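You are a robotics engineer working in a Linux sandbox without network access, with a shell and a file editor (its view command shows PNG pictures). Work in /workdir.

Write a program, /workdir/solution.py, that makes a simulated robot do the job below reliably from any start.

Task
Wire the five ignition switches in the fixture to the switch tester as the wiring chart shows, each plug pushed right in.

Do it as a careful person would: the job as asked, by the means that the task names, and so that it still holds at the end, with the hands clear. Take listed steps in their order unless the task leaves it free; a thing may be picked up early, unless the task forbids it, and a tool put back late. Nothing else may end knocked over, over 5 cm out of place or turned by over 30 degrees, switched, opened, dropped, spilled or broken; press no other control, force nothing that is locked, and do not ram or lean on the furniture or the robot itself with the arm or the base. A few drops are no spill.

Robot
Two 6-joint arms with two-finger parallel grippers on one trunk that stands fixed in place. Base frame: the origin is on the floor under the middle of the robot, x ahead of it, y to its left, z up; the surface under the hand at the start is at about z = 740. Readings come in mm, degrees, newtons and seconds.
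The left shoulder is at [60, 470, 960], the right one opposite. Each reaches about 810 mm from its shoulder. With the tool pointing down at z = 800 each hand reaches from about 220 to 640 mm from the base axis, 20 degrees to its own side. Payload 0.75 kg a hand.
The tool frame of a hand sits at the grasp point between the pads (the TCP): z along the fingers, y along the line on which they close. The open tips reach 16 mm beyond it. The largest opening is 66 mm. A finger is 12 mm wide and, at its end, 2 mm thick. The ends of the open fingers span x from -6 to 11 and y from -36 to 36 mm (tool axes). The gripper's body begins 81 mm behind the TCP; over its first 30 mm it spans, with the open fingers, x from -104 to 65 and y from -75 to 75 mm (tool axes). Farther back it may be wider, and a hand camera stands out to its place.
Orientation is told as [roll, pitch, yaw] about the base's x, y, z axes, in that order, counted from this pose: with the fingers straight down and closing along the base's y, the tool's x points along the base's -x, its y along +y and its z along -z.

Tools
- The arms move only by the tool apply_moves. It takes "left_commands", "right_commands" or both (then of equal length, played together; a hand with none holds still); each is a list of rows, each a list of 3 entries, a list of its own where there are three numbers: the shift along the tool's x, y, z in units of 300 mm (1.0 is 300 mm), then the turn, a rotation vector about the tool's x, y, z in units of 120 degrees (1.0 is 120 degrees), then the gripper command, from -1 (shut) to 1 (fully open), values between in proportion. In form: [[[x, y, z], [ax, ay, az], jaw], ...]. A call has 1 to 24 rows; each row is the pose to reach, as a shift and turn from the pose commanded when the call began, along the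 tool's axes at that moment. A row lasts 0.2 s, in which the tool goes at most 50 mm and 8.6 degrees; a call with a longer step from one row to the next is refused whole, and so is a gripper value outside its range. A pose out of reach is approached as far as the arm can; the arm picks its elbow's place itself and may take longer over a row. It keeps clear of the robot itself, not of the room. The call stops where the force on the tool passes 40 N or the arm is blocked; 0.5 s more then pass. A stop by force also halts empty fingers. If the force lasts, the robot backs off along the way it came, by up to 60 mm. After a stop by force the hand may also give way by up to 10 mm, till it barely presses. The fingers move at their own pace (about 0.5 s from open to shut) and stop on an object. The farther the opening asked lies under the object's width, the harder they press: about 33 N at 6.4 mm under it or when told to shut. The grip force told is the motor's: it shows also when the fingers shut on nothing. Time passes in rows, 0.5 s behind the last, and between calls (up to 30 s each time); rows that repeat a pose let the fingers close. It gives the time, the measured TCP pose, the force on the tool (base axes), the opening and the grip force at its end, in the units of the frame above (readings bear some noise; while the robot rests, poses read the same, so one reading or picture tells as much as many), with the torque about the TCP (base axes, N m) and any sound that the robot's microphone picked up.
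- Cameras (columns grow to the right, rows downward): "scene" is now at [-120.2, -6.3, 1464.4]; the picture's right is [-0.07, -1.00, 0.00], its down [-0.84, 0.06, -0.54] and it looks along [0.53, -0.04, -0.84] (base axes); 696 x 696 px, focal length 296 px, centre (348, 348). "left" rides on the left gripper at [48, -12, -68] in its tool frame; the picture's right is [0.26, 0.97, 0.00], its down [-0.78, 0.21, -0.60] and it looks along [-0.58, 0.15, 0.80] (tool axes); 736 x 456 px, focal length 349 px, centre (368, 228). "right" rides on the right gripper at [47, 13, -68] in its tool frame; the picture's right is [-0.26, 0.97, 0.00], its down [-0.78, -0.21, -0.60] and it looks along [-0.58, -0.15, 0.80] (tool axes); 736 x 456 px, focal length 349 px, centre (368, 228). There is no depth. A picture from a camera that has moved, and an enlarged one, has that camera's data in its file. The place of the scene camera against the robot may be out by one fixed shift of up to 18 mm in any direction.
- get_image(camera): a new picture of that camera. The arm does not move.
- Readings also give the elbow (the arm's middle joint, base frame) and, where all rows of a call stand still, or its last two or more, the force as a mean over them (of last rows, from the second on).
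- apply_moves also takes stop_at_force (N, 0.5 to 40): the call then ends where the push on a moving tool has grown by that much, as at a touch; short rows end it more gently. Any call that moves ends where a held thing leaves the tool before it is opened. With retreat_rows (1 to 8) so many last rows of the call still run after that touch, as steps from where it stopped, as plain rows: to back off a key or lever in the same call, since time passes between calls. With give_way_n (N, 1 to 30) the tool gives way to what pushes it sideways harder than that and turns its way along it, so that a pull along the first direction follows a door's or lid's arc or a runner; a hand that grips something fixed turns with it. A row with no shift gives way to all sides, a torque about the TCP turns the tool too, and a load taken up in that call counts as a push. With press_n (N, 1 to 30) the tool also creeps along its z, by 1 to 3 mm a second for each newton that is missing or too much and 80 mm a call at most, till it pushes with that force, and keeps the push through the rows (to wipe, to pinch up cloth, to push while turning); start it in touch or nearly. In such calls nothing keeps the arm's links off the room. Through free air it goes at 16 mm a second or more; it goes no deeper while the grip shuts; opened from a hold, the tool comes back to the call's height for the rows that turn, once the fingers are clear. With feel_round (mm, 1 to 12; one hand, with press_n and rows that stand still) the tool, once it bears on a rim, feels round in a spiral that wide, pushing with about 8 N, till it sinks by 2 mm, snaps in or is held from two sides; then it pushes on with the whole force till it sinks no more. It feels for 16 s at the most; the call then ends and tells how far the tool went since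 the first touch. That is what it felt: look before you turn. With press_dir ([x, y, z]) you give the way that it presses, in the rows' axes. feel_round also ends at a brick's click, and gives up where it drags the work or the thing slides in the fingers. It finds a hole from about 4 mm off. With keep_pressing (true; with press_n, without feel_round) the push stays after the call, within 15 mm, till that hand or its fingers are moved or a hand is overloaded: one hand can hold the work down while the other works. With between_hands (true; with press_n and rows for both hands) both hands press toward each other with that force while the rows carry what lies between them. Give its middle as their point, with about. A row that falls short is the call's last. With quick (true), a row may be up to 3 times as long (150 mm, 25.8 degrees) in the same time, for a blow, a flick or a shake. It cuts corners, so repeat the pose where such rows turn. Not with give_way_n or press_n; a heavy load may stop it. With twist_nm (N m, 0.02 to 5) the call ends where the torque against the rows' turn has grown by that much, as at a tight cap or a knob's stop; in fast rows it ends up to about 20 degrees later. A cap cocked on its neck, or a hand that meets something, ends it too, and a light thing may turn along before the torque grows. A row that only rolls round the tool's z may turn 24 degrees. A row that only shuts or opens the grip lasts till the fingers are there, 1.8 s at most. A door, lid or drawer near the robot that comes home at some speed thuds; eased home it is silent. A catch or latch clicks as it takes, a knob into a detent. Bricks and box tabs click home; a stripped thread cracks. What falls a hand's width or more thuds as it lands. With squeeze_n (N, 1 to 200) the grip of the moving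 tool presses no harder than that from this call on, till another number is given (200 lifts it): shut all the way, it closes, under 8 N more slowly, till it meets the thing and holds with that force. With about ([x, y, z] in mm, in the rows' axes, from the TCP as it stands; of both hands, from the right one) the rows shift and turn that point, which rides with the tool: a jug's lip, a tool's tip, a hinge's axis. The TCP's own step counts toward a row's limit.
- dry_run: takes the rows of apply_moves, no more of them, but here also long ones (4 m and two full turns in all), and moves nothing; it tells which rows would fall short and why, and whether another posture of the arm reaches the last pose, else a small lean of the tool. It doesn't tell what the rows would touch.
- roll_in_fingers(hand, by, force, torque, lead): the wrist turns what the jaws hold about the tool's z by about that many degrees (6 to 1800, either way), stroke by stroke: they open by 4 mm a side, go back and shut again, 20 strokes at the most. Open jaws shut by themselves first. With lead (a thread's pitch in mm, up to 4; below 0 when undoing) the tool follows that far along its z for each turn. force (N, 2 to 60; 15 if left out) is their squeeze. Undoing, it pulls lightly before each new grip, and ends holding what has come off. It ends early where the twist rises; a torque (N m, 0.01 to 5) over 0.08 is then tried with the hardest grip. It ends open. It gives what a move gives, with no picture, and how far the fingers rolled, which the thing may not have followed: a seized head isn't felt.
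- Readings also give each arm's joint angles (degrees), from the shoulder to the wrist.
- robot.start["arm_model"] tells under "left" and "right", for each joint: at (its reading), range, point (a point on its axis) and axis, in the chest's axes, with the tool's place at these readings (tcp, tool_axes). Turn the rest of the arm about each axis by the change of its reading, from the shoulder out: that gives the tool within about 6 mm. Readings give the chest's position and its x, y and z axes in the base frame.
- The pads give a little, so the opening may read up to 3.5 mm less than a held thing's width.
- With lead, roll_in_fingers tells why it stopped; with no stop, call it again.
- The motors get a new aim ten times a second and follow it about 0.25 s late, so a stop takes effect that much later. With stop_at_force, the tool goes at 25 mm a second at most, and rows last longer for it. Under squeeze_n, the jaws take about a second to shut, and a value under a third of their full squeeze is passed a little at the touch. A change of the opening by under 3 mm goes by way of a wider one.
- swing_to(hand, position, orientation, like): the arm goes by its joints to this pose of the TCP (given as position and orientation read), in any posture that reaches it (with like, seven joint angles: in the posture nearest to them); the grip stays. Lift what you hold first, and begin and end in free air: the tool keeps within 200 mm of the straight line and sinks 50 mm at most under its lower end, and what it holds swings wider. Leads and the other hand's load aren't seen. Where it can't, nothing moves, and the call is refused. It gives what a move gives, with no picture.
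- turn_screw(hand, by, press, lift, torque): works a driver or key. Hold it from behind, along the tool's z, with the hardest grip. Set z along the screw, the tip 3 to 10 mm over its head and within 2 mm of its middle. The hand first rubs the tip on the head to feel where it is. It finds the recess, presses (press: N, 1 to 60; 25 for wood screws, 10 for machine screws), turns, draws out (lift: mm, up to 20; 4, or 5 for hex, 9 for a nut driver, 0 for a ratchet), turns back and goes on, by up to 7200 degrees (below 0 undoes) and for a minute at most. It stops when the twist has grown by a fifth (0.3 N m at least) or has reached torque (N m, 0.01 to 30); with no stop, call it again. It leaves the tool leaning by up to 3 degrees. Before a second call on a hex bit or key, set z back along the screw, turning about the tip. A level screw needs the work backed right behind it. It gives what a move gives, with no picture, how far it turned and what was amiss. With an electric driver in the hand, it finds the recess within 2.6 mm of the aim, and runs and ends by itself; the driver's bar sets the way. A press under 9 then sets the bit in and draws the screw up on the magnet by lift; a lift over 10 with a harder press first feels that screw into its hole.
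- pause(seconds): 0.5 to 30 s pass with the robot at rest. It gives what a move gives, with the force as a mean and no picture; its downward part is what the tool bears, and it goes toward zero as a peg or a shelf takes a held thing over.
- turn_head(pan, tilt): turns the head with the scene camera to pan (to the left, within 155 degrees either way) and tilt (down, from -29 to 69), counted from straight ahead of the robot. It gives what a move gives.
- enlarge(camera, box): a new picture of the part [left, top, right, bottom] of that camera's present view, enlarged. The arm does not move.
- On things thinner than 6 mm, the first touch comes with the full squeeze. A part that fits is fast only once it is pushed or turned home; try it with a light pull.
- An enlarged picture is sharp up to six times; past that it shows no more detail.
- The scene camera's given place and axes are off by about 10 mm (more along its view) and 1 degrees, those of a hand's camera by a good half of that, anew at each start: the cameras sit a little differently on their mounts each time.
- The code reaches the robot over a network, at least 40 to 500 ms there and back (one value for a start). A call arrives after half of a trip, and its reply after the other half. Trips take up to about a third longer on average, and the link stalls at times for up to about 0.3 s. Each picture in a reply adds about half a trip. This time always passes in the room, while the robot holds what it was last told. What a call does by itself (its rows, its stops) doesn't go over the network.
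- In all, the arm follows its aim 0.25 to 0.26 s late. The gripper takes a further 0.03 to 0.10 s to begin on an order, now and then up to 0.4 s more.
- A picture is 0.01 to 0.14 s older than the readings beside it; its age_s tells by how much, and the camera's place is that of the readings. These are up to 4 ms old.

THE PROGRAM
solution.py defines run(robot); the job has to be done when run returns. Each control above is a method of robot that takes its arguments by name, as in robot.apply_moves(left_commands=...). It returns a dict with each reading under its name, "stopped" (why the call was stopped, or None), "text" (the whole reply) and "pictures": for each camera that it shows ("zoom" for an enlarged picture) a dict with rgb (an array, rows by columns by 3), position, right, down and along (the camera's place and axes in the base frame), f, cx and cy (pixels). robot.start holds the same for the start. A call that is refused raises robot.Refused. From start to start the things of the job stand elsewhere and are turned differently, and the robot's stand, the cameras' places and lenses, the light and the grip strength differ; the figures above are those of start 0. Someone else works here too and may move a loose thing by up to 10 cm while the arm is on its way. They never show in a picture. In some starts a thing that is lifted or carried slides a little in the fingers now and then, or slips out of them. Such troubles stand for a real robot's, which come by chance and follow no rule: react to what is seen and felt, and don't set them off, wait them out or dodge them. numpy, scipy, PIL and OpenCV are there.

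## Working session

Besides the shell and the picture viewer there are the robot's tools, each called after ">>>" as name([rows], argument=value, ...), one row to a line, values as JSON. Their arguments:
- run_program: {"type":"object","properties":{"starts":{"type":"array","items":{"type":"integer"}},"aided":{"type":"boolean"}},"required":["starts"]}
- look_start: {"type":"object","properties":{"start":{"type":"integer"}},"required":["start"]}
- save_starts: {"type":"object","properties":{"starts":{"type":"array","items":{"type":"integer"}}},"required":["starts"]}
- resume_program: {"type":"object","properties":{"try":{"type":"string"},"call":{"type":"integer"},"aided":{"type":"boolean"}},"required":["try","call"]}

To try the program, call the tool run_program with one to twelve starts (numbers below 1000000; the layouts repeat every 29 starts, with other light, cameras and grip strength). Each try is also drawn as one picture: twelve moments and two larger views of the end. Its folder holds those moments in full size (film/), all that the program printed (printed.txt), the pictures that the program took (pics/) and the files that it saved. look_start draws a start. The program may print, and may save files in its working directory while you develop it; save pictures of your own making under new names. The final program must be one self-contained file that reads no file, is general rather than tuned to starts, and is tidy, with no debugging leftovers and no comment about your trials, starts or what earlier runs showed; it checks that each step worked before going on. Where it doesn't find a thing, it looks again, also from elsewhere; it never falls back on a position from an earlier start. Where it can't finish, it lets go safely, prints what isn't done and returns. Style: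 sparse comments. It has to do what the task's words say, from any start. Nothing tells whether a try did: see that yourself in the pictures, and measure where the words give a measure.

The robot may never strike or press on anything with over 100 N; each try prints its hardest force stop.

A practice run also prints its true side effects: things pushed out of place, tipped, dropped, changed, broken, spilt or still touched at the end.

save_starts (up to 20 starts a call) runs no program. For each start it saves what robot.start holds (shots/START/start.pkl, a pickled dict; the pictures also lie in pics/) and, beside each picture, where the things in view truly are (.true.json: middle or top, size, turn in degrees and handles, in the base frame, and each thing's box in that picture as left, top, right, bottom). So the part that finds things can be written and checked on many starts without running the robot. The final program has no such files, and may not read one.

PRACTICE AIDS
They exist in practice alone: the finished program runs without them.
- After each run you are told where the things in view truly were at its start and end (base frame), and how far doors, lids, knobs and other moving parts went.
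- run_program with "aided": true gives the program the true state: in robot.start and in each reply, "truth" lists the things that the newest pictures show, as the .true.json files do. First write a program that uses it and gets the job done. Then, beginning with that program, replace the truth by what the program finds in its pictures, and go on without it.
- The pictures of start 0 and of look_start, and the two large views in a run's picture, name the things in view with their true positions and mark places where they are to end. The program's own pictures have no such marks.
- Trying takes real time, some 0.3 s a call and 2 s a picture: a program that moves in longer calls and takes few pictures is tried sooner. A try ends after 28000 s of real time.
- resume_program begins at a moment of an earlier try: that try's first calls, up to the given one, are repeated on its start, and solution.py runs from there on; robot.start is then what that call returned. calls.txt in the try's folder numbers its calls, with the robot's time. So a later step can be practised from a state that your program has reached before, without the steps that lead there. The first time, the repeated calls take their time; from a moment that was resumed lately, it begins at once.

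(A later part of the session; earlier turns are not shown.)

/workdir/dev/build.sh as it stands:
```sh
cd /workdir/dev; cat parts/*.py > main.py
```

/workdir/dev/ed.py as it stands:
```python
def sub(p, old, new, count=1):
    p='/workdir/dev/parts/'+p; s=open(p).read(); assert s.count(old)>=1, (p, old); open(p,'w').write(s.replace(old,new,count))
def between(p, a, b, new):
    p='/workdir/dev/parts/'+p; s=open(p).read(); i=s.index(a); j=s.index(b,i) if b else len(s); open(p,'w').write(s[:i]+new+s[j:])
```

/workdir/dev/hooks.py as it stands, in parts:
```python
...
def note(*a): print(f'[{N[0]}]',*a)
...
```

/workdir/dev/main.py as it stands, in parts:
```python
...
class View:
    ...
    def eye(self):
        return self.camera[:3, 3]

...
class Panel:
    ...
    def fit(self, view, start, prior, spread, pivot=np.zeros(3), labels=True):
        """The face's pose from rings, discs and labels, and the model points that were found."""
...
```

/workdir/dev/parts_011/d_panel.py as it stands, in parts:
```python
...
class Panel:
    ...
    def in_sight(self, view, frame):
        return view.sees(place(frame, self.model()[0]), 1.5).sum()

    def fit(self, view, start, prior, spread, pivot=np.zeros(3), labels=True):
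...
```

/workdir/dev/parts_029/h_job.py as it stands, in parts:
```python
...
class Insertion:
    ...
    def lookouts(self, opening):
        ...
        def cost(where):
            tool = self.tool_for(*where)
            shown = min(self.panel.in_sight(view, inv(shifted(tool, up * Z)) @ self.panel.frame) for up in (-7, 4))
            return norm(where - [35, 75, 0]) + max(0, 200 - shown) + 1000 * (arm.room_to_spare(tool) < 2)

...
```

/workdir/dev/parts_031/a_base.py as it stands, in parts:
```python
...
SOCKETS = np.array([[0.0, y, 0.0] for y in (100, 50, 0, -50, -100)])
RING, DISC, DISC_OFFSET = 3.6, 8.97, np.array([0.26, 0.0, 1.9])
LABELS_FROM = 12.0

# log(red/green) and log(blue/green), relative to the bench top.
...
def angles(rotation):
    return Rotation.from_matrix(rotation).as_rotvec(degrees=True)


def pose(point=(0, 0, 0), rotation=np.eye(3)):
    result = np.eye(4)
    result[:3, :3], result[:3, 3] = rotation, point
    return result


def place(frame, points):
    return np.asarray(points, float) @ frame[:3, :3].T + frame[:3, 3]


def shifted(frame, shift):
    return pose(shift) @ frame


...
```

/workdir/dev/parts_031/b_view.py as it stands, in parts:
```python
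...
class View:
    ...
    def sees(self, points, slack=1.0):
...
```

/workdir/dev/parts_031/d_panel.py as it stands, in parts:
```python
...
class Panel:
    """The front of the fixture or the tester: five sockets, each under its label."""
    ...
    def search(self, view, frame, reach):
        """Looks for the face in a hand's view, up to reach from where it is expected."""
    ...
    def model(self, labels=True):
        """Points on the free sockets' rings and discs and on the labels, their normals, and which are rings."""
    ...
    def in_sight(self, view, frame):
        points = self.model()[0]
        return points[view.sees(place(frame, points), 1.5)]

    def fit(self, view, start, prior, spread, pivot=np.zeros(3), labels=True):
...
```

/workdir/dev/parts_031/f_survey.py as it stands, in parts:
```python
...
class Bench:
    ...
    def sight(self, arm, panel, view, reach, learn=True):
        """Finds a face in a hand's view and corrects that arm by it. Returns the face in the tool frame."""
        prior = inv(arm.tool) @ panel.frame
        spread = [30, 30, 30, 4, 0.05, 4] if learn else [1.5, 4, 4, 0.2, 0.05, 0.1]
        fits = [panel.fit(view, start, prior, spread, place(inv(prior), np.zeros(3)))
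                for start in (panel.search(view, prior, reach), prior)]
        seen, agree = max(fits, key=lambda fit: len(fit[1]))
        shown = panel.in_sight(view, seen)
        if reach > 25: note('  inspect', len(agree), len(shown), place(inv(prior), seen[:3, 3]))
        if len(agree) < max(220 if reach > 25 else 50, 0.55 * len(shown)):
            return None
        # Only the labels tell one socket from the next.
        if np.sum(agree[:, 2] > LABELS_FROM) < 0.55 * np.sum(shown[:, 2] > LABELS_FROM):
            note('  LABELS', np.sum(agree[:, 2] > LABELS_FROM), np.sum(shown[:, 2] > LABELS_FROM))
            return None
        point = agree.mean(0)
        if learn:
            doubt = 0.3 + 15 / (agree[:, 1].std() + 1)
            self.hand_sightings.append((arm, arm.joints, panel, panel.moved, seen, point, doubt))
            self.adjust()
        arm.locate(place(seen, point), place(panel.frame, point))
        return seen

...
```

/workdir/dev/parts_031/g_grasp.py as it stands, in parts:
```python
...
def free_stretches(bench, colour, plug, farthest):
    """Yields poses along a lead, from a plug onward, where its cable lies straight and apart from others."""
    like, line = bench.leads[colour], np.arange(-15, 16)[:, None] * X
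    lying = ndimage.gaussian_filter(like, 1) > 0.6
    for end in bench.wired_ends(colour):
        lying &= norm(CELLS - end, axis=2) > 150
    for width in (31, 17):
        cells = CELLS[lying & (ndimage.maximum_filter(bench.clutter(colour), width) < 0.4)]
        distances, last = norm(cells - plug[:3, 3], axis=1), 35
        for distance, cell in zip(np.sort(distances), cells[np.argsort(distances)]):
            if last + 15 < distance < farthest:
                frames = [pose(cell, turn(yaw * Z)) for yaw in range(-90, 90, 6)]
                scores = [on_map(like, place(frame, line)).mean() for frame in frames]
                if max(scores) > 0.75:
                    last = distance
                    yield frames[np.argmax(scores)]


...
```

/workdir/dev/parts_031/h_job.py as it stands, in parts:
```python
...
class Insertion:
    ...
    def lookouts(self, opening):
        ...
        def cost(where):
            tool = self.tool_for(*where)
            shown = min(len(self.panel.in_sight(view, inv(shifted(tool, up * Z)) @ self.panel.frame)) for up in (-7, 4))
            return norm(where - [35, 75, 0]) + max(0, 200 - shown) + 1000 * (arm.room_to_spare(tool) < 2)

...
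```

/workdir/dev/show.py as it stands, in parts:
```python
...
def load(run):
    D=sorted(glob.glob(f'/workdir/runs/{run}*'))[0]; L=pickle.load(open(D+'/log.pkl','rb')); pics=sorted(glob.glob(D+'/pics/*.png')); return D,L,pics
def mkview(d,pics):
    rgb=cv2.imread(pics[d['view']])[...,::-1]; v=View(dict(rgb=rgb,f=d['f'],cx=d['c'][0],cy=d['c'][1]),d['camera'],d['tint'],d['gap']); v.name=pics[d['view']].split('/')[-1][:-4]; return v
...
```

View /workdir/runs/030_start318/film.png

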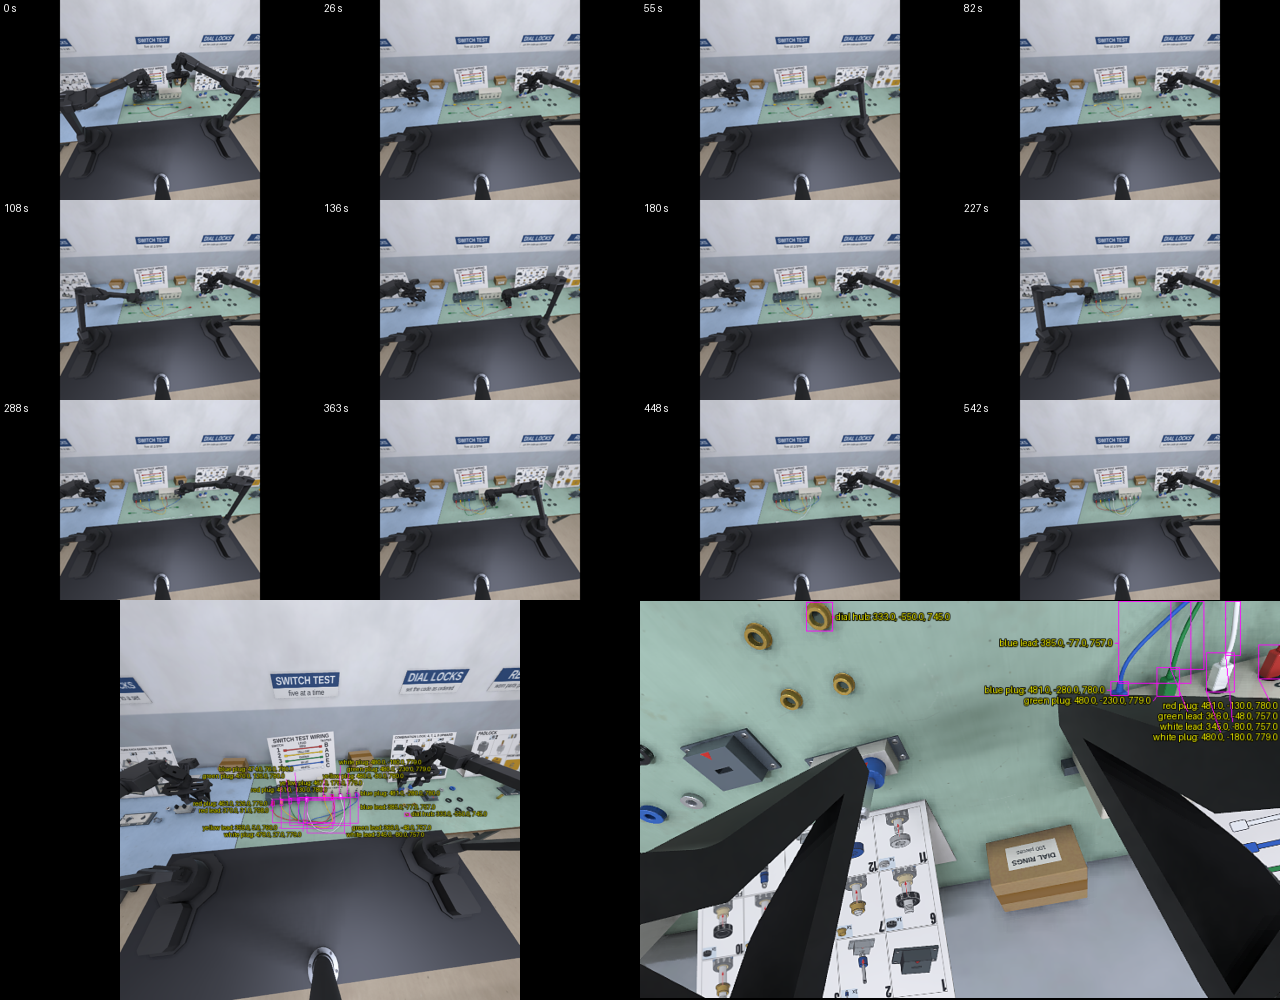

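```bash
cd /workdir && grep -E -A1 "LABELS" runs/030_start304/log.txt runs/030_start294/log.txt -h | cut -c1-120; grep -E "fingers|inspect" runs/030_start304/log.txt; echo; grep -E "^\[[0-9]+\] (red|yellow|green|blue|white) [01] |push|more|PRESS|depth green" runs/030_start304/log.txt | cut -c1-130 | tail -52
```

```text
[11]   LABELS 195 356
[12]   inspect 429 651 [-14.3  27.  -10.2]
[12]   LABELS 119 292
[13]   inspect 423 587 [ -8.1  36.3 -12.9]
[13]   LABELS 143 276
[14]   inspect 508 716 [-14.9  36.4 -14.9]
[14]   LABELS 190 356
[15]   inspect 399 642 [-13.3  25.4  -9.8]
[15]   LABELS 104 293
[16]   face 684 356 [0.1 0.  0. ] 0.0
--
[36]   LABELS 54 122
[36]   sight False [-21.4  -4.1  -4.8] -> [-21.4  -4.1  -4.8]
--
[80]   LABELS 84 157
[80]   sight False [-20.6  -2.6  -2.6] -> [-20.6  -2.6  -2.6]
--
[120]   LABELS 46 97
[120]   sight False [-21.2  -3.2  -4.2] -> [-21.2  -3.2  -4.2]
[2] fingers [np.float64(0.86)] [ 40.8 -10.7 -60.3]
[2] fingers [np.float64(1.0)] [ 50.2  10.9 -69.5]
[11]   inspect 531 716 [ -7.1  37.3 -12.1]
[12]   inspect 429 651 [-14.3  27.  -10.2]
[13]   inspect 423 587 [ -8.1  36.3 -12.9]
[14]   inspect 508 716 [-14.9  36.4 -14.9]
[15]   inspect 399 642 [-13.3  25.4  -9.8]
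[18]   inspect 526 716 [ -7.4  37.2 -12.2]
[19]   inspect 506 575 [ 0.3 -2.9 -0.5]
[20]   inspect 523 544 [-0.   0.8  0. ]
[23]   inspect 793 803 [-15.7 -12.4  -6.3]
[24]   inspect 611 630 [ 1.5 -0.7 -0.4]
[25]   inspect 634 641 [-0.1  0.4  1. ]

[58]   more 20 [-0.5 -0.4 -0.6] [-27.6   9.5   6.6] ['heard: snap']
[62] blue 1 [ 350.  -222.8  746.4] -84
[69]   push 5 [-8.1 -1.3 -2.7] [-10.4  -1.5   3.1] []
[69]   push 9 [-5.2 -0.4 -1.6] [-7.4 -0.5  2.1] []
[69]   push 13 [-3.7 -0.3 -1.9] [-15.7  -2.4   3.9] []
[69]   push 17 [ 0.4 -0.4 -1.6] [-13.4   0.8   3.1] ['heard: snap']
[69]   more 20 [ 0.8 -0.4 -1.8] [-26.7  -2.7   6.5] ['heard: snap']
[73] red 1 [ 391.2 -355.1  746.4] -88
[80]   push 5 [-6.6 -0.1 -0.1] [-6.9 -1.6  1. ] []
[80]   push 9 [-5.6 -0.1 -0.5] [-12.5  -5.3   1.8] []
[80]   push 13 [-4.1  0.  -0.4] [-14.6  -3.6   0.5] []
[80]   push 17 [-0.2 -0.3 -0.2] [-17.2  -2.7   0.5] ['heard: snap']
[80]   more 20 [ 0.  -0.1 -0.4] [-26.5  -7.8   4.6] ['heard: snap']
[84] red 0 [345.1 193.1 746.4] 68
[91]   push 5 [-8.5  0.3 -2.6] [-10.4   3.4   4. ] []
[91]   push 9 [-7.   0.4 -1.2] [-10.5   2.9   1.8] []
[91]   push 13 [-4.6  0.3 -1.5] [-13.    2.9   1.9] []
[91]   push 17 [-1.   0.2 -1.1] [-15.7   1.8  -0.3] ['heard: snap']
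[91]   more 20 [ 0.1  0.  -1.6] [-25.4   5.8   3.7] ['heard: snap']
[95] white 0 [312.9 331.9 746.4] 84
[104]   push 5 [-6.  0. -0.] [-5.9  1.8  2.4] []
[104]   push 9 [-4.5 -0.2 -0. ] [-11.4   3.2   2.4] []
[104]   push 13 [-0.2 -0.3 -0.2] [-16.8   7.6   1.5] ['heard: snap']
[104]   more 17 [ 0.1 -0.8 -0.4] [-25.4  10.2   5. ] ['heard: snap']
[108] white 1 [ 284.  -253.5  746.4] -76
[115]   push 5 [-7.   0.1  0.3] [-6.7 -0.8  1.2] []
[115]   push 9 [-5.9  0.  -0. ] [-10.6  -2.4   1.4] []
[115]   push 13 [-4.9  0.2 -0.1] [-14.3  -2.1  -0.3] []
[115]   push 17 [-1.7  0.   0.1] [-15.2  -1.4  -2.2] ['heard: snap']
[115]   more 20 [0.3 0.1 0. ] [-20.4  -1.5   2.3] ['heard: snap']
[119] green 1 [ 269.  -443.6  746.4] -84
[126]   push 5 [-5.4 -0.1 -0.9] [-10.2  -3.4   1. ] []
[126]   push 9 [-4.1 -0.1 -1.1] [-13.   -3.5   2.3] []
[126]   push 13 [-1.7 -0.3 -1. ] [-13.4  -3.1   2. ] []
[126]   push 17 [ 1.8 -0.1 -1. ] [-16.7  -1.7   4.2] ['heard: snap']
[128]   depth green 1.00 72 [-0.6 -0.   0. ] [-1.7 -0.1 -0.5]
[130] green 0 [230.  118.9 746.4] 72
[137]   push 5 [-6.6  0.7 -1.5] [-6.1  1.5  1.3] []
[137]   push 9 [-5.4  0.5 -1.8] [-12.1   4.1   0.8] []
[137]   push 13 [-2.6  0.6 -1.5] [-14.    2.5   0.7] []
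[137]   push 17 [-0.2  0.3 -1.6] [-18.5   4.7   1.1] ['heard: snap']
[137]   more 20 [ 0.1 -0.  -1.8] [-28.1   7.8   3.9] ['heard: snap']
[138]   depth green 1.00 73 [-0.8 -0.   0. ] [-0.5 -2.4 -1.4]
[139]   depth green 1.00 72 [-0.6 -0.1  0. ] [-1.8  0.1 -0.6]
[139] PRESS [('green', 0)]
[142]   push 5 [-1.5 -0.   0.2] [-10.8   4.6   2.7] []
[142]   push 9 [-1.1 -0.1  0. ] [-13.3   2.4   3. ] []
[142]   push 13 [-1.  -0.3  0.2] [-15.2   0.2   4.4] []
[142]   push 17 [-0.9 -0.5 -0. ] [-21.5   3.8   6.8] []
[142]   push 20 [-0.8 -0.5 -0.1] [-24.8   3.8   6.9] []
[143]   depth green 1.00 71 [-0.5  0.  -0. ] [0.3 0.1 0.3]
[144]   depth green 1.00 72 [-0.6 -0.   0. ] [-1.8  0.1 -0.6]
```

```bash
cd /workdir/dev && cat > lab3.py <<'EOF'
from show import *
from multiprocessing import Pool
np.set_printoptions(precision=1,suppress=True,linewidth=200)
def one(D):
    run=D.split('/')[-1]; D,L,pics=load(run); best={}; out=[]; txt=[]; seen=set()
    for name,a,k,r,t in L:
        if name=='fit' and a[1]['gap'] is not None and a[4][0]==30:
            if a[1]['view'] not in best or len(r[1])>len(best[a[1]['view']][1][1]): best[a[1]['view']]=(a,r)
    for i,(a,r) in best.items():
        v=mkview(a[1],pics); v.held=a[1]['held']
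        p=Panel(np.eye(4)); p.__dict__.update(a[0]['panel'])
        n=[len(p.fit(v,r[0]@pose(dy*Y),a[3],a[4],a[5])[1]) for dy in (-50,50)]
        out.append(max(n)/len(r[1]))
        if p.light not in seen:
            seen.add(p.light); f,ag=p.fit(v,a[2],a[3],[30,30,30,4,3,4],a[5]); m=ag.mean(0)
            txt.append(f'{run} {i} {len(r[1])} -> {len(ag)} of {len(p.in_sight(v,f))} rot {angles(a[3][:3,:3].T@f[:3,:3])} dp {place(f,m)-place(r[0],m)}')
    return out,txt
R=Pool(2).map(one,sorted(glob.glob('/workdir/runs/030*')))
print(np.round(np.sort(sum((r[0] for r in R),[]))[-8:],2).tolist()); print('\n'.join(sum((r[1] for r in R),[])))
EOF
python3 lab3.py; nproc
```

```text
[0.74, 0.74, 0.78, 0.81, 0.81, 0.83, 0.88, 0.88]
030_start290 12 672 -> 676 of 716 rot [-0.2  0.6 -3.3] dp [-0. -0.  0.]
030_start290 17 639 -> 640 of 641 rot [-1.4 -0.3 -1.1] dp [ 0.  0. -0.]
030_start291 12 407 -> 534 of 537 rot [-2.5 -3.5 -0.7] dp [ 0.   0.  -0.2]
030_start291 17 479 -> 495 of 496 rot [-2.7 -1.8 -2.1] dp [ 0.1  0.  -0.2]
030_start293 11 663 -> 666 of 674 rot [-2.1 -1.1 -0.9] dp [ 0.   0.  -0.1]
030_start293 16 778 -> 784 of 792 rot [-0.2 -0.6  0.8] dp [ 0.  -0.  -0.1]
030_start294 12 614 -> 628 of 675 rot [-3.5  1.5 -1.3] dp [-0. -0.  0.]
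030_start294 17 721 -> 745 of 749 rot [ 0.5  1.9 -0.6] dp [-0.1 -0.   0. ]
030_start296 12 704 -> 704 of 706 rot [ 0.4 -0.3 -2. ] dp [ 0.  0. -0.]
030_start296 17 674 -> 716 of 719 rot [ 5.  -2.2 -2.8] dp [ 0.1 -0.  -0.2]
030_start303 11 609 -> 646 of 656 rot [ 2.  -2.8 -1.3] dp [ 0.   0.  -0.2]
030_start303 16 626 -> 757 of 758 rot [-0.4 -3.1  3.7] dp [ 0.   0.  -0.1]
030_start304 11 531 -> 679 of 716 rot [-1.4  3.7  6.3] dp [-0.4 -0.1  0.5]
030_start304 23 793 -> 801 of 803 rot [ 1.7  2.  -2.9] dp [-0.  0.  0.]
030_start318 12 494 -> 618 of 620 rot [-1.4  3.5  3.6] dp [-0.2 -0.1  0.3]
030_start318 17 786 -> 784 of 784 rot [ 2.4  0.9 -1.2] dp [-0.  -0.   0.1]
2
```

```bash
cd /workdir/dev && python3 - <<'EOF'
from ed import *
between('f_survey.py', '        spread = [30, 30, 30, 4, 0.05, 4] if learn', '        point = agree.mean(0)', '''        spread = [30, 30, 30, 4, 3, 4] if learn else [1.5, 4, 4, 0.2, 0.05, 0.1]

        def best_fit(*starts):
            fits = [panel.fit(view, start, prior, spread, inv(prior)[:3, 3]) for start in starts]
            return max(fits, key=lambda fit: len(fit[1]))

        seen, agree = best_fit(panel.search(view, prior, reach), prior)
        if reach > 25: note('  inspect', len(agree), panel.in_sight(view, seen), place(inv(prior), seen[:3, 3]))
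        if len(agree) < max(220 if reach > 25 else 50, 0.55 * panel.in_sight(view, seen)):
            return None
        # The sockets are alike, so one may have been taken for the next.
        if learn and len(best_fit(seen @ pose(SOCKETS[1]), seen @ pose(SOCKETS[3]))[1]) > len(agree):
            note('  LABELS')
            return None
''')
sub('a_base.py', 'LABELS_FROM = 12.0\n', '')
sub('d_panel.py', '''        points = self.model()[0]
        return points[view.sees(place(frame, points), 1.5)]
''','''        return view.sees(place(frame, self.model()[0]), 1.5).sum()
''')
sub('h_job.py', '''            shown = min(len(self.panel.in_sight(view, inv(shifted(tool, up * Z)) @ self.panel.frame)) for up in (-7, 4))
''','''            shown = min(self.panel.in_sight(view, inv(shifted(tool, up * Z)) @ self.panel.frame) for up in (-7, 4))
''')
EOF
sh build.sh; python3 final.py; cd ..; grep -E "^\[(4[6-9]|5[0-9]|6[0-9]|70)\]" runs/030_start294/log.txt | grep -vE " dry |face|  aim|sight" | cut -c1-150
```

```text
undefined {'hold'}
unused set()
1672 lines; long: []
[46]   lying 0.97 67 [1.4 1.8 0.1] [ 4.8 -0.6  4.1]
[47]   lying 1.00 62 [ 0.4  0.4 -0.6] [-5.5  0.6 -0.7]
[47]   grasp 0.0 37 0 0 0 0 1 0 err [ 0.9  0.8 -0.9] [-5.2  2.4  3.9]
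[47]   down 15.1 err [ 0.8 -0.5  0.7] [-4.5  2.8  6.5]
[48]   lifted cover 0.00 tail 1.00
[49]   held 51 [-0.6 -0.   0.3] [-0.6 -1.  -1.2] gap 11.8
[49]   lookouts ('[35. 75.  0.]', 0) ('[35. 55.  0.]', 20)
[50]   because forced drop
[50] TROUBLE forced drop
[51]   depth yellow 1.00 78 [0.2 0.1 0. ] [-1.8 -2.7 -0.5]
[52]   depth yellow 0.99 66 [-0.3  0.1 -0. ] [10.6 -1.   0.7]
[54] blue 0 [521.8 165.8 746.4] -68
[55]   TUG down 4 [-4.  -6.7  4.1] [ 2.2 -1.9  4.4]
[55]   TUG down 2 [-3.4 -7.4  5.2] [ 2.1 -1.8  3.9]
[55]   TUG down 0 [-2.8 -6.   7.8] [ 2.5 -1.5  3.7]
[55]   TUG down -2 [-4.7 -7.5  8.6] [ 2.7 -1.4  3.5]
[55]   TUG down -4 [ 1.7  1.4 12. ] [ 3.3 -0.4  2.7]
[55]   TUG right [387.5 -78.  746.4] -66.0 0.0 38 0 0 0 0 1 0 gap 1.7 by [ 20. -60.  12.]
[55] TROUBLE the right arm was stopped: stopped in row 4 (right hand): the held thing left the tool; the commanded pose is now the measured one
[56]   depth yellow 1.00 78 [0.2 0.1 0. ] [-1.7 -2.7 -0.5]
[57]   depth yellow 1.00 74 [-1.3 -0.   0. ] [10.2 -3.4  4.1]
[57] PRESS [('yellow', 1)]
[57]   lookouts ('[35. 75.  0.]', 0) ('[35. 55.  0.]', 20)
[60]   held 54 [ 1.1 -0.   0.3] [ 0.5 -2.  -1.3] gap 11.9
[60]   push 5 [-0.7 -0.2 -0.4] [-17.  -11.4   4.3] []
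[60]   push 9 [ 0.3 -0.5 -0.4] [-12.3  -4.8   5.3] []
[60]   push 13 [ 0.6 -0.7 -0.5] [-18.7  -4.9   7.1] []
[60]   push 17 [ 1.1 -0.4 -0.3] [-23.8  -7.3   5.9] []
[60]   push 20 [ 1.2 -0.3 -0.5] [-23.9  -4.4   7.8] []
[61]   depth yellow 1.00 78 [0.2 0.1 0. ] [-1.6 -2.7 -0.5]
[62]   depth yellow 1.00 64 [-0.1  0.1 -0. ] [ 9.7 -1.   0.2]
[64]   weak blue 0.82 [519.1 166.5 746.4]
[64] blue 0 [519.1 166.5 746.4] -64
[65]   TUG down 4 [-5.4 -9.4  2.2] [-1.1 -0.1  2.9]
[65]   TUG down 2 [ -6.3 -10.1   2.6] [0.2 0.3 1.4]
[65]   TUG down 0 [0.6 1.6 1.6] [1.3 0.6 0.9]
[65]   TUG down -2 [3.1 5.3 7.2] [1.3 0.5 0.6]
[65]   TUG down -4 [ -8.  -10.2   8.3] [1.4 0.5 0.7]
[65]   TUG down -6 [ -8.6 -11.7  11.1] [1.6 0.6 0.6]
[65]   TUG right [393.5 -82.5 746.4] -72.0 3.0 36 0 -6 0 6 1 0 gap 2.5 by [ 10. -60.  12.]
[65] TROUBLE neither hand can get at the blue plug
[66]   depth yellow 1.00 78 [0.2 0.1 0. ] [-1.7 -2.7 -0.5]
[67]   depth yellow 1.00 68 [-0.2 -0.1  0. ] [ 7.2 -0.7 -0.1]
[69]   weak blue 0.76 [510.9 171.  746.4]
[69] blue 0 [510.9 171.  746.4] -16
[70]   lying 0.93 51 [-2.1 -1.6  2.1] [-3.  18.2  6.9]
```

```bash
cd /workdir/dev && python3 - <<'EOF'
from ed import *
sub('g_grasp.py','    for width in (31, 17):\n','    for width, limit in ((31, 130), (17, farthest)):\n')
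sub('g_grasp.py','if last + 15 < distance < farthest:','if last + 15 < distance < limit:')
EOF
sh build.sh; python3 final.py; cp -r parts parts_032; cp final_solution.py ../solution.py; cp final_solution.py solution_031.py; cd ..; python3 -c "import solution"; grep -nE "note|DEBUG|FORCE|sys\.|open\(|\.room\b|\.info" solution.py
```

```text
undefined {'hold'}
unused set()
1672 lines; long: []
728:        """Takes note that a point seen in the tool frame lies at a known place."""
1027:    def in_the_open(self, tool, up):
1336:            arm.move(bench.in_the_open(arm.tool, 10), shifted(tool, 50 * Z), shifted(tool, 15 * Z), pace=30)
1455:        way = [] if opening else [self.bench.in_the_open(arm.tool, 40)]
```

>>> run_program(starts=[1000,1001,1002,1003,1004,1005,1006,1007,1008,1009,1010,1011])

```text
start 1000: the program ran to its end; ended at 577 s after 399 calls; force stops 0; side effects: none; picture: runs/031_start1000/film.png
truly, at the start (base frame, mm): red lead middle [373.0, -88.0, 744.0]; red plug middle [352.0, 182.0, 746.0], turned -148.0 degrees; red plug middle [393.0, -359.0, 746.0], turned -40.0 degrees; yellow lead middle [353.0, -47.0, 744.0]; yellow plug middle [423.0, 211.0, 746.0], turned -46.0 degrees; yellow plug middle [322.0, -308.0, 746.0], turned -158.0 degrees; green lead middle [251.0, -172.0, 743.0]; green plug middle [230.0, 99.0, 746.0], turned -141.0 degrees; green plug middle [271.0, -443.0, 746.0], turned -65.0 degrees; blue lead middle [366.0, 36.0, 744.0]; blue plug middle [399.0, 302.0, 746.0], turned -106.0 degrees; blue plug middle [366.0, -228.0, 746.0], turned -144.0 degrees; white lead middle [293.0, 61.0, 743.0]; white plug middle [308.0, 332.0, 746.0], turned -147.0 degrees; white plug middle [278.0, -210.0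, 746.0], turned -52.0 degrees; switch fixture middle [527.0, 148.0, 797.0], turned -90.0 degrees
truly, at the end (base frame, mm): red lead middle [377.0, 42.0, 760.0]; red plug middle [469.0, 247.0, 780.0], turned 88.0 degrees; red plug middle [480.0, -130.0, 780.0], turned 180.0 degrees; yellow lead middle [349.0, 53.0, 754.0]; yellow plug middle [469.0, 197.0, 779.0], turned -89.0 degrees; yellow plug middle [480.0, -80.0, 780.0], turned 162.0 degrees; green lead middle [371.0, -42.0, 763.0]; green plug middle [470.0, 147.0, 780.0], turned 45.0 degrees; green plug middle [480.0, -230.0, 780.0], turned 90.0 degrees; blue lead middle [378.0, -81.0, 757.0]; blue plug middle [470.0, 97.0, 780.0], turned 28.0 degrees; blue plug middle [480.0, -280.0, 780.0], turned 100.0 degrees; white lead middle [346.0, -57.0, 756.0]; white plug middle [470.0, 48.0, 779.0], turned -7.0 degrees; white plug middle [480.0, -180.0, 780.0], turned 149.0 degrees; dial hub middle [333.0, -550.0, 745.0], turned -90.0 degrees
All five switches are wired as the chart shows.

start 1001: the program ran to its end; ended at 510 s after 374 calls; force stops 0; side effects: none; picture: runs/031_start1001/film.png
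truly, at the start (base frame, mm): red lead middle [361.0, -149.0, 744.0]; red plug middle [292.0, 111.0, 746.0], turned -58.0 degrees; red plug middle [402.0, -416.0, 746.0], turned -62.0 degrees; yellow lead middle [475.0, -54.0, 743.0]; yellow plug middle [480.0, 217.0, 746.0], turned -73.0 degrees; yellow plug middle [470.0, -326.0, 746.0], turned -166.0 degrees; green lead middle [344.0, -8.0, 743.0]; green plug middle [393.0, 253.0, 746.0], turned -153.0 degrees; green plug middle [304.0, -274.0, 746.0], turned 102.0 degrees; blue lead middle [502.0, 29.0, 743.0]; blue plug middle [499.0, 301.0, 746.0], turned -61.0 degrees; blue plug middle [504.0, -243.0, 746.0], turned -103.0 degrees; white lead middle [398.0, -55.0, 744.0]; white plug middle [346.0, 209.0, 746.0], turned -90.0 degrees; white plug middle [415.0, -322.0, 746.0], turned -83.0 degrees; switch fixture middle [588.0, 140.0, 797.0], turned -90.0 degrees
truly, at the end (base frame, mm): red lead middle [428.0, 39.0, 764.0]; red plug middle [530.0, 240.0, 779.0], turned -90.0 degrees; red plug middle [531.0, -130.0, 780.0], turned 166.0 degrees; yellow lead middle [418.0, 17.0, 755.0]; yellow plug middle [530.0, 189.0, 780.0], turned 3.0 degrees; yellow plug middle [531.0, -80.0, 780.0], turned 132.0 degrees; green lead middle [425.0, -35.0, 761.0]; green plug middle [530.0, 140.0, 780.0], turned 13.0 degrees; green plug middle [531.0, -230.0, 780.0], turned 152.0 degrees; blue lead middle [443.0, -73.0, 758.0]; blue plug middle [530.0, 90.0, 780.0], turned 88.0 degrees; blue plug middle [531.0, -280.0, 780.0], turned -90.0 degrees; white lead middle [416.0, -47.0, 758.0]; white plug middle [530.0, 40.0, 780.0], turned -76.0 degrees; white plug middle [531.0, -180.0, 780.0], turned 153.0 degrees;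 dial hub middle [383.0, -550.0, 745.0], turned -90.0 degrees
All five switches are wired as the chart shows.

start 1002: the program ran to its end; ended at 541 s after 365 calls; force stops 0; side effects: none; picture: runs/031_start1002/film.png
truly, at the start (base frame, mm): red lead middle [442.0, -74.0, 744.0]; red plug middle [413.0, 195.0, 746.0], turned -10.0 degrees; red plug middle [472.0, -343.0, 746.0], turned -56.0 degrees; yellow lead middle [405.0, -106.0, 744.0]; yellow plug middle [463.0, 159.0, 746.0], turned -71.0 degrees; yellow plug middle [360.0, -373.0, 746.0], turned 153.0 degrees; green lead middle [343.0, 106.0, 744.0]; green plug middle [380.0, 376.0, 746.0], turned -107.0 degrees; green plug middle [311.0, -163.0, 746.0], turned 170.0 degrees; blue lead middle [459.0, 89.0, 743.0]; blue plug middle [507.0, 355.0, 746.0], turned -67.0 degrees; blue plug middle [414.0, -178.0, 746.0], turned -121.0 degrees; white lead middle [352.0, -26.0, 743.0]; white plug middle [315.0, 237.0, 746.0], turned -73.0 degrees; white plug middle [395.0, -291.0, 746.0], turned -89.0 degrees; switch fixture middle [571.0, 167.0, 797.0], turned -85.0 degrees
truly, at the end (base frame, mm): red lead middle [414.0, 65.0, 757.0]; red plug middle [504.0, 261.0, 780.0], turned -84.0 degrees; red plug middle [530.0, -80.0, 780.0], turned -145.0 degrees; yellow lead middle [404.0, 45.0, 760.0]; yellow plug middle [509.0, 211.0, 780.0], turned -84.0 degrees; yellow plug middle [530.0, -30.0, 780.0], turned -94.0 degrees; green lead middle [406.0, -11.0, 762.0]; green plug middle [514.0, 162.0, 780.0], turned 34.0 degrees; green plug middle [530.0, -180.0, 780.0], turned 145.0 degrees; blue lead middle [415.0, -46.0, 756.0]; blue plug middle [518.0, 112.0, 779.0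], turned 27.0 degrees; blue plug middle [530.0, -230.0, 780.0], turned 160.0 degrees; white lead middle [397.0, -38.0, 759.0]; white plug middle [523.0, 63.0, 779.0], turned -5.0 degrees; white plug middle [530.0, -130.0, 780.0], turned 146.0 degrees; dial hub middle [383.0, -500.0, 745.0], turned -90.0 degrees
All five switches are wired as the chart shows.

start 1003: the program ran to its end; ended at 711 s after 476 calls; force stops 0; side effects: none; picture: runs/031_start1003/film.png
truly, at the start (base frame, mm): red lead middle [379.0, -150.0, 743.0]; red plug middle [328.0, 93.0, 746.0], turned -39.0 degrees; red plug middle [382.0, -391.0, 746.0], turned -59.0 degrees; yellow lead middle [430.0, -49.0, 743.0]; yellow plug middle [402.0, 221.0, 746.0], turned 120.0 degrees; yellow plug middle [443.0, -321.0, 746.0], turned 21.0 degrees; green lead middle [265.0, -107.0, 744.0]; green plug middle [227.0, 162.0, 746.0], turned -6.0 degrees; green plug middle [307.0, -374.0, 746.0], turned 140.0 degrees; blue lead middle [382.0, 18.0, 744.0]; blue plug middle [363.0, 282.0, 746.0], turned 18.0 degrees; blue plug middle [307.0, -234.0, 746.0], turned -119.0 degrees; white lead middle [287.0, -19.0, 743.0]; white plug middle [278.0, 253.0, 746.0], turned 89.0 degrees; white plug middle [273.0, -289.0, 746.0], turned 59.0 degrees; switch tester middle [538.0, -180.0, 797.0], turned -90.0 degrees
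truly, at the end (base frame, mm): red lead middle [363.0, 32.0, 759.0]; red plug middle [454.0, 228.0, 780.0], turned 95.0 degrees; red plug middle [480.0, -130.0, 780.0], turned 94.0 degrees; yellow lead middle [356.0, 3.0, 757.0]; yellow plug middle [458.0, 178.0, 780.0], turned -10.0 degrees; yellow plug middle [480.0, -80.0, 780.0], turned 101.0 degrees; green lead middle [360.0, -57.0, 763.0]; green plug middle [461.0, 128.0, 780.0], turned -86.0 degrees; green plug middle [480.0, -230.0, 780.0], turned -6.0 degrees; blue lead middle [381.0, -79.0, 757.0]; blue plug middle [465.0, 79.0, 780.0], turned -45.0 degrees; blue plug middle [481.0, -280.0, 780.0], turned -90.0 degrees; white lead middle [342.0, -71.0, 758.0]; white plug middle [469.0, 29.0, 779.0], turned 5.0 degrees; white plug middle [480.0, -180.0, 780.0], turned 156.0 degrees; dial hub middle [333.0, -550.0, 745.0], turned -90.0 degrees
All five switches are wired as the chart shows.

start 1004: the program ran to its end; ended at 694 s after 420 calls; force stops 0; side effects: none; picture: runs/031_start1004/film.png
truly, at the start (base frame, mm): red lead middle [410.0, 32.0, 743.0]; red plug middle [379.0, 300.0, 746.0], turned 142.0 degrees; red plug middle [416.0, -239.0, 746.0], turned 93.0 degrees; yellow lead middle [371.0, -37.0, 743.0]; yellow plug middle [415.0, 231.0, 746.0], turned -84.0 degrees; yellow plug middle [327.0, -305.0, 746.0], turned 144.0 degrees; green lead middle [278.0, 55.0, 743.0]; green plug middle [280.0, 327.0, 746.0], turned -145.0 degrees; green plug middle [276.0, -217.0, 746.0], turned -70.0 degrees; blue lead middle [451.0, 128.0, 743.0]; blue plug middle [391.0, 393.0, 746.0], turned 105.0 degrees; blue plug middle [510.0, -137.0, 746.0], turned 124.0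 degrees; white lead middle [342.0, 109.0, 743.0]; white plug middle [351.0, 381.0, 746.0], turned -164.0 degrees; white plug middle [333.0, -162.0, 746.0], turned -29.0 degrees; switch tester middle [588.0, -80.0, 797.0], turned -90.0 degrees
truly, at the end (base frame, mm): red lead middle [408.0, 147.0, 756.0]; red plug middle [487.0, 343.0, 780.0], turned -89.0 degrees; red plug middle [531.0, -30.0, 780.0], turned -91.0 degrees; yellow lead middle [397.0, 118.0, 757.0]; yellow plug middle [487.0, 294.0, 780.0], turned 76.0 degrees; yellow plug middle [531.0, 20.0, 780.0], turned -90.0 degrees; green lead middle [405.0, 55.0, 763.0]; green plug middle [488.0, 244.0, 780.0], turned 89.0 degrees; green plug middle [531.0, -130.0, 780.0], turned 68.0 degrees; blue lead middle [421.0, 23.0, 757.0]; blue plug middle [488.0, 194.0, 780.0], turned -34.0 degrees; blue plug middle [531.0, -180.0, 780.0], turned -90.0 degrees; white lead middle [380.0, 22.0, 755.0]; white plug middle [488.0, 144.0, 780.0], turned 31.0 degrees; white plug middle [531.0, -80.0, 780.0], turned 135.0 degrees; dial hub middle [383.0, -450.0, 745.0], turned -90.0 degrees
All five switches are wired as the chart shows.

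start 1005: the program ran to its end; ended at 561 s after 389 calls; force stops 0; side effects: none; picture: runs/031_start1005/film.png
truly, at the start (base frame, mm): red lead middle [316.0, -60.0, 743.0]; red plug middle [328.0, 208.0, 746.0], turned 118.0 degrees; red plug middle [331.0, -331.0, 746.0], turned 23.0 degrees; yellow lead middle [473.0, -14.0, 743.0]; yellow plug middle [462.0, 258.0, 746.0], turned -69.0 degrees; yellow plug middle [484.0, -285.0, 746.0], turned -162.0 degrees; green lead middle [375.0, 15.0, 743.0]; green plug middle [359.0, 287.0, 746.0], turned -106.0 degrees; green plug middle [400.0, -255.0, 746.0], turned -98.0 degrees; blue lead middle [395.0, 127.0, 743.0]; blue plug middle [387.0, 399.0, 746.0], turned 79.0 degrees; blue plug middle [412.0, -144.0, 746.0], turned 116.0 degrees; white lead middle [292.0, -12.0, 745.0]; white plug middle [316.0, 257.0, 746.0], turned -1.0 degrees; white plug middle [285.0, -281.0, 746.0], turned -167.0 degrees; switch tester middle [588.0, -80.0, 797.0], turned -90.0 degrees
truly, at the end (base frame, mm): red lead middle [437.0, 140.0, 757.0]; red plug middle [530.0, 340.0, 779.0], turned 83.0 degrees; red plug middle [531.0, -30.0, 780.0], turned -93.0 degrees; yellow lead middle [428.0, 113.0, 762.0]; yellow plug middle [530.0, 290.0, 780.0], turned -90.0 degrees; yellow plug middle [531.0, 20.0, 780.0], turned -90.0 degrees; green lead middle [427.0, 48.0, 756.0]; green plug middle [530.0, 240.0, 780.0], turned -7.0 degrees; green plug middle [531.0, -130.0, 780.0], turned 132.0 degrees; blue lead middle [427.0, 5.0, 754.0]; blue plug middle [530.0, 190.0, 779.0], turned -6.0 degrees; blue plug middle [531.0, -180.0, 780.0], turned 169.0 degrees; white lead middle [407.0, 21.0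, 757.0]; white plug middle [530.0, 140.0, 779.0], turned -90.0 degrees; white plug middle [531.0, -80.0, 780.0], turned -90.0 degrees; dial hub middle [383.0, -450.0, 745.0], turned -90.0 degrees
All five switches are wired as the chart shows.

start 1006: the program ran to its end; ended at 571 s after 402 calls; force stops 0; side effects: none; picture: runs/031_start1006/film.png
truly, at the start (base frame, mm): red lead middle [352.0, -85.0, 743.0]; red plug middle [384.0, 185.0, 747.0], turned -100.0 degrees; red plug middle [338.0, -355.0, 746.0], turned -55.0 degrees; yellow lead middle [421.0, -74.0, 743.0]; yellow plug middle [468.0, 193.0, 746.0], turned -84.0 degrees; yellow plug middle [375.0, -341.0, 746.0], turned -116.0 degrees; green lead middle [298.0, -14.0, 743.0]; green plug middle [306.0, 257.0, 746.0], turned -147.0 degrees; green plug middle [289.0, -286.0, 746.0], turned -71.0 degrees; blue lead middle [380.0, -14.0, 743.0]; blue plug middle [356.0, 257.0, 746.0], turned 108.0 degrees; blue plug middle [408.0, -284.0, 747.0], turned -80.0 degrees; white lead middle [416.0, 103.0, 743.0]; white plug middle [451.0, 370.0, 746.0], turned -157.0 degrees; white plug middle [362.0, -161.0, 747.0], turned -108.0 degrees; switch tester middle [588.0, -130.0, 797.0], turned -90.0 degrees
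truly, at the end (base frame, mm): red lead middle [399.0, 73.0, 759.0]; red plug middle [499.0, 253.0, 779.0], turned 10.0 degrees; red plug middle [530.0, -80.0, 780.0], turned 151.0 degrees; yellow lead middle [399.0, 43.0, 758.0]; yellow plug middle [505.0, 203.0, 780.0], turned -83.0 degrees; yellow plug middle [530.0, -30.0, 780.0], turned -92.0 degrees; green lead middle [402.0, -19.0, 761.0]; green plug middle [511.0, 153.0, 779.0], turned 22.0 degrees; green plug middle [531.0, -180.0, 780.0], turned 100.0 degrees; blue lead middle [407.0, -58.0, 759.0]; blue plug middle [517.0, 104.0, 780.0], turned 46.0 degrees; blue plug middle [531.0, -230.0, 780.0], turned 144.0 degrees; white lead middle [402.0, -18.0, 759.0]; white plug middle [523.0, 54.0, 780.0], turned 27.0 degrees; white plug middle [530.0, -130.0, 780.0], turned -89.0 degrees; dial hub middle [383.0, -500.0, 745.0], turned -90.0 degrees
All five switches are wired as the chart shows.

start 1007: the program ran to its end; ended at 682 s after 441 calls; force stops 0; side effects: none; picture: runs/031_start1007/film.png
truly, at the start (base frame, mm): red lead middle [455.0, -143.0, 744.0]; red plug middle [400.0, 119.0, 746.0], turned 55.0 degrees; red plug middle [507.0, -408.0, 746.0], turned -24.0 degrees; yellow lead middle [374.0, -75.0, 743.0]; yellow plug middle [358.0, 196.0, 746.0], turned -21.0 degrees; yellow plug middle [390.0, -347.0, 746.0], turned 179.0 degrees; green lead middle [292.0, -75.0, 744.0]; green plug middle [256.0, 194.0, 746.0], turned -110.0 degrees; green plug middle [329.0, -344.0, 746.0], turned -35.0 degrees; blue lead middle [447.0, 42.0, 743.0]; blue plug middle [443.0, 312.0, 746.0], turned -63.0 degrees; blue plug middle [448.0, -229.0, 746.0], turned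 -96.0 degrees; white lead middle [283.0, 3.0, 743.0]; white plug middle [277.0, 274.0, 746.0], turned -112.0 degrees; white plug middle [284.0, -267.0, 746.0], turned -100.0 degrees; switch tester middle [538.0, -180.0, 797.0], turned -90.0 degrees
truly, at the end (base frame, mm): red lead middle [363.0, 28.0, 759.0]; red plug middle [452.0, 220.0, 780.0], turned -26.0 degrees; red plug middle [480.0, -130.0, 780.0], turned 167.0 degrees; yellow lead middle [352.0, 1.0, 759.0]; yellow plug middle [453.0, 170.0, 780.0], turned -72.0 degrees; yellow plug middle [481.0, -80.0, 780.0], turned -112.0 degrees; green lead middle [356.0, -58.0, 761.0]; green plug middle [456.0, 120.0, 780.0], turned 88.0 degrees; green plug middle [481.0, -230.0, 779.0], turned 104.0 degrees; blue lead middle [374.0, -84.0, 757.0]; blue plug middle [457.0, 70.0, 780.0], turned 11.0 degrees; blue plug middle [481.0, -280.0, 780.0], turned -89.0 degrees; white lead middle [336.0, -80.0, 758.0]; white plug middle [459.0, 20.0, 780.0], turned 23.0 degrees; white plug middle [481.0, -180.0, 780.0], turned 118.0 degrees; dial hub middle [333.0, -550.0, 745.0], turned -90.0 degrees
All five switches are wired as the chart shows.

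start 1008: the program ran to its end; ended at 516 s after 373 calls; force stops 0; side effects: none; picture: runs/031_start1008/film.png
truly, at the start (base frame, mm): red lead middle [344.0, -68.0, 743.0]; red plug middle [360.0, 203.0, 746.0], turned -110.0 degrees; red plug middle [327.0, -339.0, 746.0], turned -46.0 degrees; yellow lead middle [393.0, -86.0, 743.0]; yellow plug middle [399.0, 185.0, 746.0], turned 95.0 degrees; yellow plug middle [384.0, -358.0, 746.0], turned 119.0 degrees; green lead middle [315.0, 57.0, 743.0]; green plug middle [317.0, 329.0, 746.0], turned -146.0 degrees; green plug middle [313.0, -214.0, 746.0], turned -70.0 degrees; blue lead middle [481.0, 8.0, 744.0]; blue plug middle [405.0, 265.0, 746.0], turned -47.0 degrees; blue plug middle [483.0, -258.0, 746.0], turned -62.0 degrees; white lead middle [442.0, 82.0, 743.0]; white plug middle [460.0, 352.0, 746.0], turned -143.0 degrees; white plug middle [409.0, -186.0, 746.0], turned -140.0 degrees; switch tester middle [588.0, -130.0, 797.0], turned -90.0 degrees
truly, at the end (base frame, mm): red lead middle [415.0, 96.0, 758.0]; red plug middle [510.0, 283.0, 780.0], turned 90.0 degrees; red plug middle [530.0, -80.0, 780.0], turned 149.0 degrees; yellow lead middle [395.0, 88.0, 755.0]; yellow plug middle [514.0, 233.0, 780.0], turned 0.0 degrees; yellow plug middle [530.0, -30.0, 780.0], turned -105.0 degrees; green lead middle [419.0, 10.0, 761.0]; green plug middle [518.0, 184.0, 779.0], turned 12.0 degrees; green plug middle [530.0, -180.0, 780.0], turned 175.0 degrees; blue lead middle [423.0, -56.0, 759.0]; blue plug middle [523.0, 134.0, 780.0], turned 95.0 degrees; blue plug middle [530.0, -230.0, 780.0], turned -147.0 degrees; white lead middle [437.0,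 32.0, 759.0]; white plug middle [527.0, 84.0, 780.0], turned -14.0 degrees; white plug middle [530.0, -130.0, 780.0], turned -52.0 degrees; dial hub middle [383.0, -500.0, 745.0], turned -90.0 degrees
All five switches are wired as the chart shows.

start 1009: the program ran to its end; ended at 489 s after 381 calls; force stops 0; side effects: none; picture: runs/031_start1009/film.png
truly, at the start (base frame, mm): red lead middle [445.0, 43.0, 743.0]; red plug middle [435.0, 315.0, 746.0], turned -104.0 degrees; red plug middle [455.0, -228.0, 746.0], turned -40.0 degrees; yellow lead middle [434.0, -113.0, 743.0]; yellow plug middle [429.0, 158.0, 746.0], turned -71.0 degrees; yellow plug middle [440.0, -385.0, 746.0], turned -164.0 degrees; green lead middle [319.0, -179.0, 744.0]; green plug middle [254.0, 78.0, 746.0], turned 103.0 degrees; green plug middle [393.0, -437.0, 746.0], turned 55.0 degrees; blue lead middle [357.0, -56.0, 744.0]; blue plug middle [360.0, 215.0, 746.0], turned -71.0 degrees; blue plug middle [351.0, -328.0, 747.0], turned -91.0 degrees; white lead middle [296.0, 5.0, 743.0]; white plug middle [310.0, 275.0, 746.0], turned -110.0 degrees; white plug middle [279.0, -262.0, 746.0], turned -121.0 degrees; switch tester middle [538.0, -180.0, 797.0], turned -90.0 degrees
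truly, at the end (base frame, mm): red lead middle [365.0, 49.0, 755.0]; red plug middle [458.0, 229.0, 780.0], turned 86.0 degrees; red plug middle [481.0, -130.0, 780.0], turned 107.0 degrees; yellow lead middle [356.0, 14.0, 761.0]; yellow plug middle [456.0, 179.0, 780.0], turned -92.0 degrees; yellow plug middle [481.0, -80.0, 780.0], turned 167.0 degrees; green lead middle [359.0, -53.0, 757.0]; green plug middle [454.0, 129.0, 780.0], turned 15.0 degrees; green plug middle [481.0, -230.0, 780.0], turned 96.0 degrees; blue lead middle [361.0, -94.0, 755.0]; blue plug middle [452.0, 79.0, 779.0], turned 16.0 degrees; blue plug middle [480.0, -280.0, 779.0], turned 104.0 degrees; white lead middle [333.0, -74.0, 757.0]; white plug middle [450.0, 30.0, 779.0], turned 15.0 degrees; white plug middle [481.0, -180.0, 780.0], turned 162.0 degrees; dial hub middle [333.0, -550.0, 745.0], turned -90.0 degrees
All five switches are wired as the chart shows.

start 1010: the program ran to its end; ended at 478 s after 380 calls; force stops 0; side effects: none; picture: runs/031_start1010/film.png
truly, at the start (base frame, mm): red lead middle [392.0, 34.0, 743.0]; red plug middle [445.0, 299.0, 746.0], turned -100.0 degrees; red plug middle [341.0, -231.0, 746.0], turned -73.0 degrees; yellow lead middle [439.0, -136.0, 743.0]; yellow plug middle [423.0, 135.0, 746.0], turned -68.0 degrees; yellow plug middle [455.0, -407.0, 746.0], turned -116.0 degrees; green lead middle [297.0, -91.0, 744.0]; green plug middle [230.0, 171.0, 746.0], turned 3.0 degrees; green plug middle [354.0, -355.0, 746.0], turned -105.0 degrees; blue lead middle [354.0, 18.0, 744.0]; blue plug middle [330.0, 288.0, 746.0], turned -61.0 degrees; blue plug middle [399.0, -248.0, 746.0], turned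 36.0 degrees; white lead middle [279.0, -72.0, 743.0]; white plug middle [300.0, 199.0, 746.0], turned -133.0 degrees; white plug middle [257.0, -342.0, 746.0], turned -159.0 degrees; switch fixture middle [518.0, 119.0, 797.0], turned -91.0 degrees
truly, at the end (base frame, mm): red lead middle [367.0, 31.0, 755.0]; red plug middle [461.0, 220.0, 780.0], turned 7.0 degrees; red plug middle [480.0, -130.0, 780.0], turned 164.0 degrees; yellow lead middle [358.0, 5.0, 761.0]; yellow plug middle [460.0, 170.0, 780.0], turned -91.0 degrees; yellow plug middle [480.0, -80.0, 780.0], turned 113.0 degrees; green lead middle [358.0, -56.0, 757.0]; green plug middle [460.0, 120.0, 780.0], turned 9.0 degrees; green plug middle [480.0, -230.0, 779.0], turned -166.0 degrees; blue lead middle [367.0, -90.0, 756.0]; blue plug middle [459.0, 70.0, 780.0], turned -9.0 degrees; blue plug middle [480.0, -280.0, 780.0], turned 93.0 degrees; white lead middle [336.0, -78.0, 756.0]; white plug middle [458.0, 20.0, 779.0], turned -1.0 degrees; white plug middle [480.0, -180.0, 779.0], turned -171.0 degrees; dial hub middle [333.0, -550.0, 745.0], turned -90.0 degrees
All five switches are wired as the chart shows.

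start 1011: the program ran to its end; ended at 653 s after 379 calls; force stops 0; side effects: none; picture: runs/031_start1011/film.png
truly, at the start (base frame, mm): red lead middle [400.0, -106.0, 743.0]; red plug middle [437.0, 161.0, 746.0], turned 69.0 degrees; red plug middle [404.0, -377.0, 746.0], turned 114.0 degrees; yellow lead middle [404.0, -203.0, 745.0]; yellow plug middle [435.0, 64.0, 746.0], turned -119.0 degrees; yellow plug middle [427.0, -471.0, 746.0], turned 55.0 degrees; green lead middle [314.0, -80.0, 743.0]; green plug middle [311.0, 192.0, 746.0], turned -144.0 degrees; green plug middle [316.0, -352.0, 746.0], turned -69.0 degrees; blue lead middle [439.0, -32.0, 743.0]; blue plug middle [459.0, 239.0, 746.0], turned 43.0 degrees; blue plug middle [425.0, -303.0, 746.0], turned 134.0 degrees; white lead middle [382.0, 12.0, 743.0]; white plug middle [423.0, 280.0, 746.0], turned -159.0 degrees; white plug middle [341.0, -257.0, 746.0], turned 72.0 degrees; switch tester middle [588.0, -230.0, 797.0], turned -90.0 degrees
truly, at the end (base frame, mm): red lead middle [412.0, -27.0, 757.0]; red plug middle [502.0, 163.0, 780.0], turned -10.0 degrees; red plug middle [530.0, -180.0, 779.0], turned 156.0 degrees; yellow lead middle [401.0, -50.0, 756.0]; yellow plug middle [503.0, 113.0, 780.0], turned 41.0 degrees; yellow plug middle [530.0, -130.0, 780.0], turned 153.0 degrees; green lead middle [404.0, -108.0, 760.0]; green plug middle [503.0, 63.0, 779.0], turned 11.0 degrees; green plug middle [530.0, -280.0, 779.0], turned 120.0 degrees; blue lead middle [418.0, -139.0, 754.0]; blue plug middle [504.0, 13.0, 780.0], turned -86.0 degrees; blue plug middle [530.0, -330.0, 779.0], turned 103.0 degrees; white lead middle [386.0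, -117.0, 756.0]; white plug middle [505.0, -36.0, 780.0], turned -89.0 degrees; white plug middle [531.0, -230.0, 780.0], turned -90.0 degrees; dial hub middle [383.0, -600.0, 745.0], turned -90.0 degrees
All five switches are wired as the chart shows.
```

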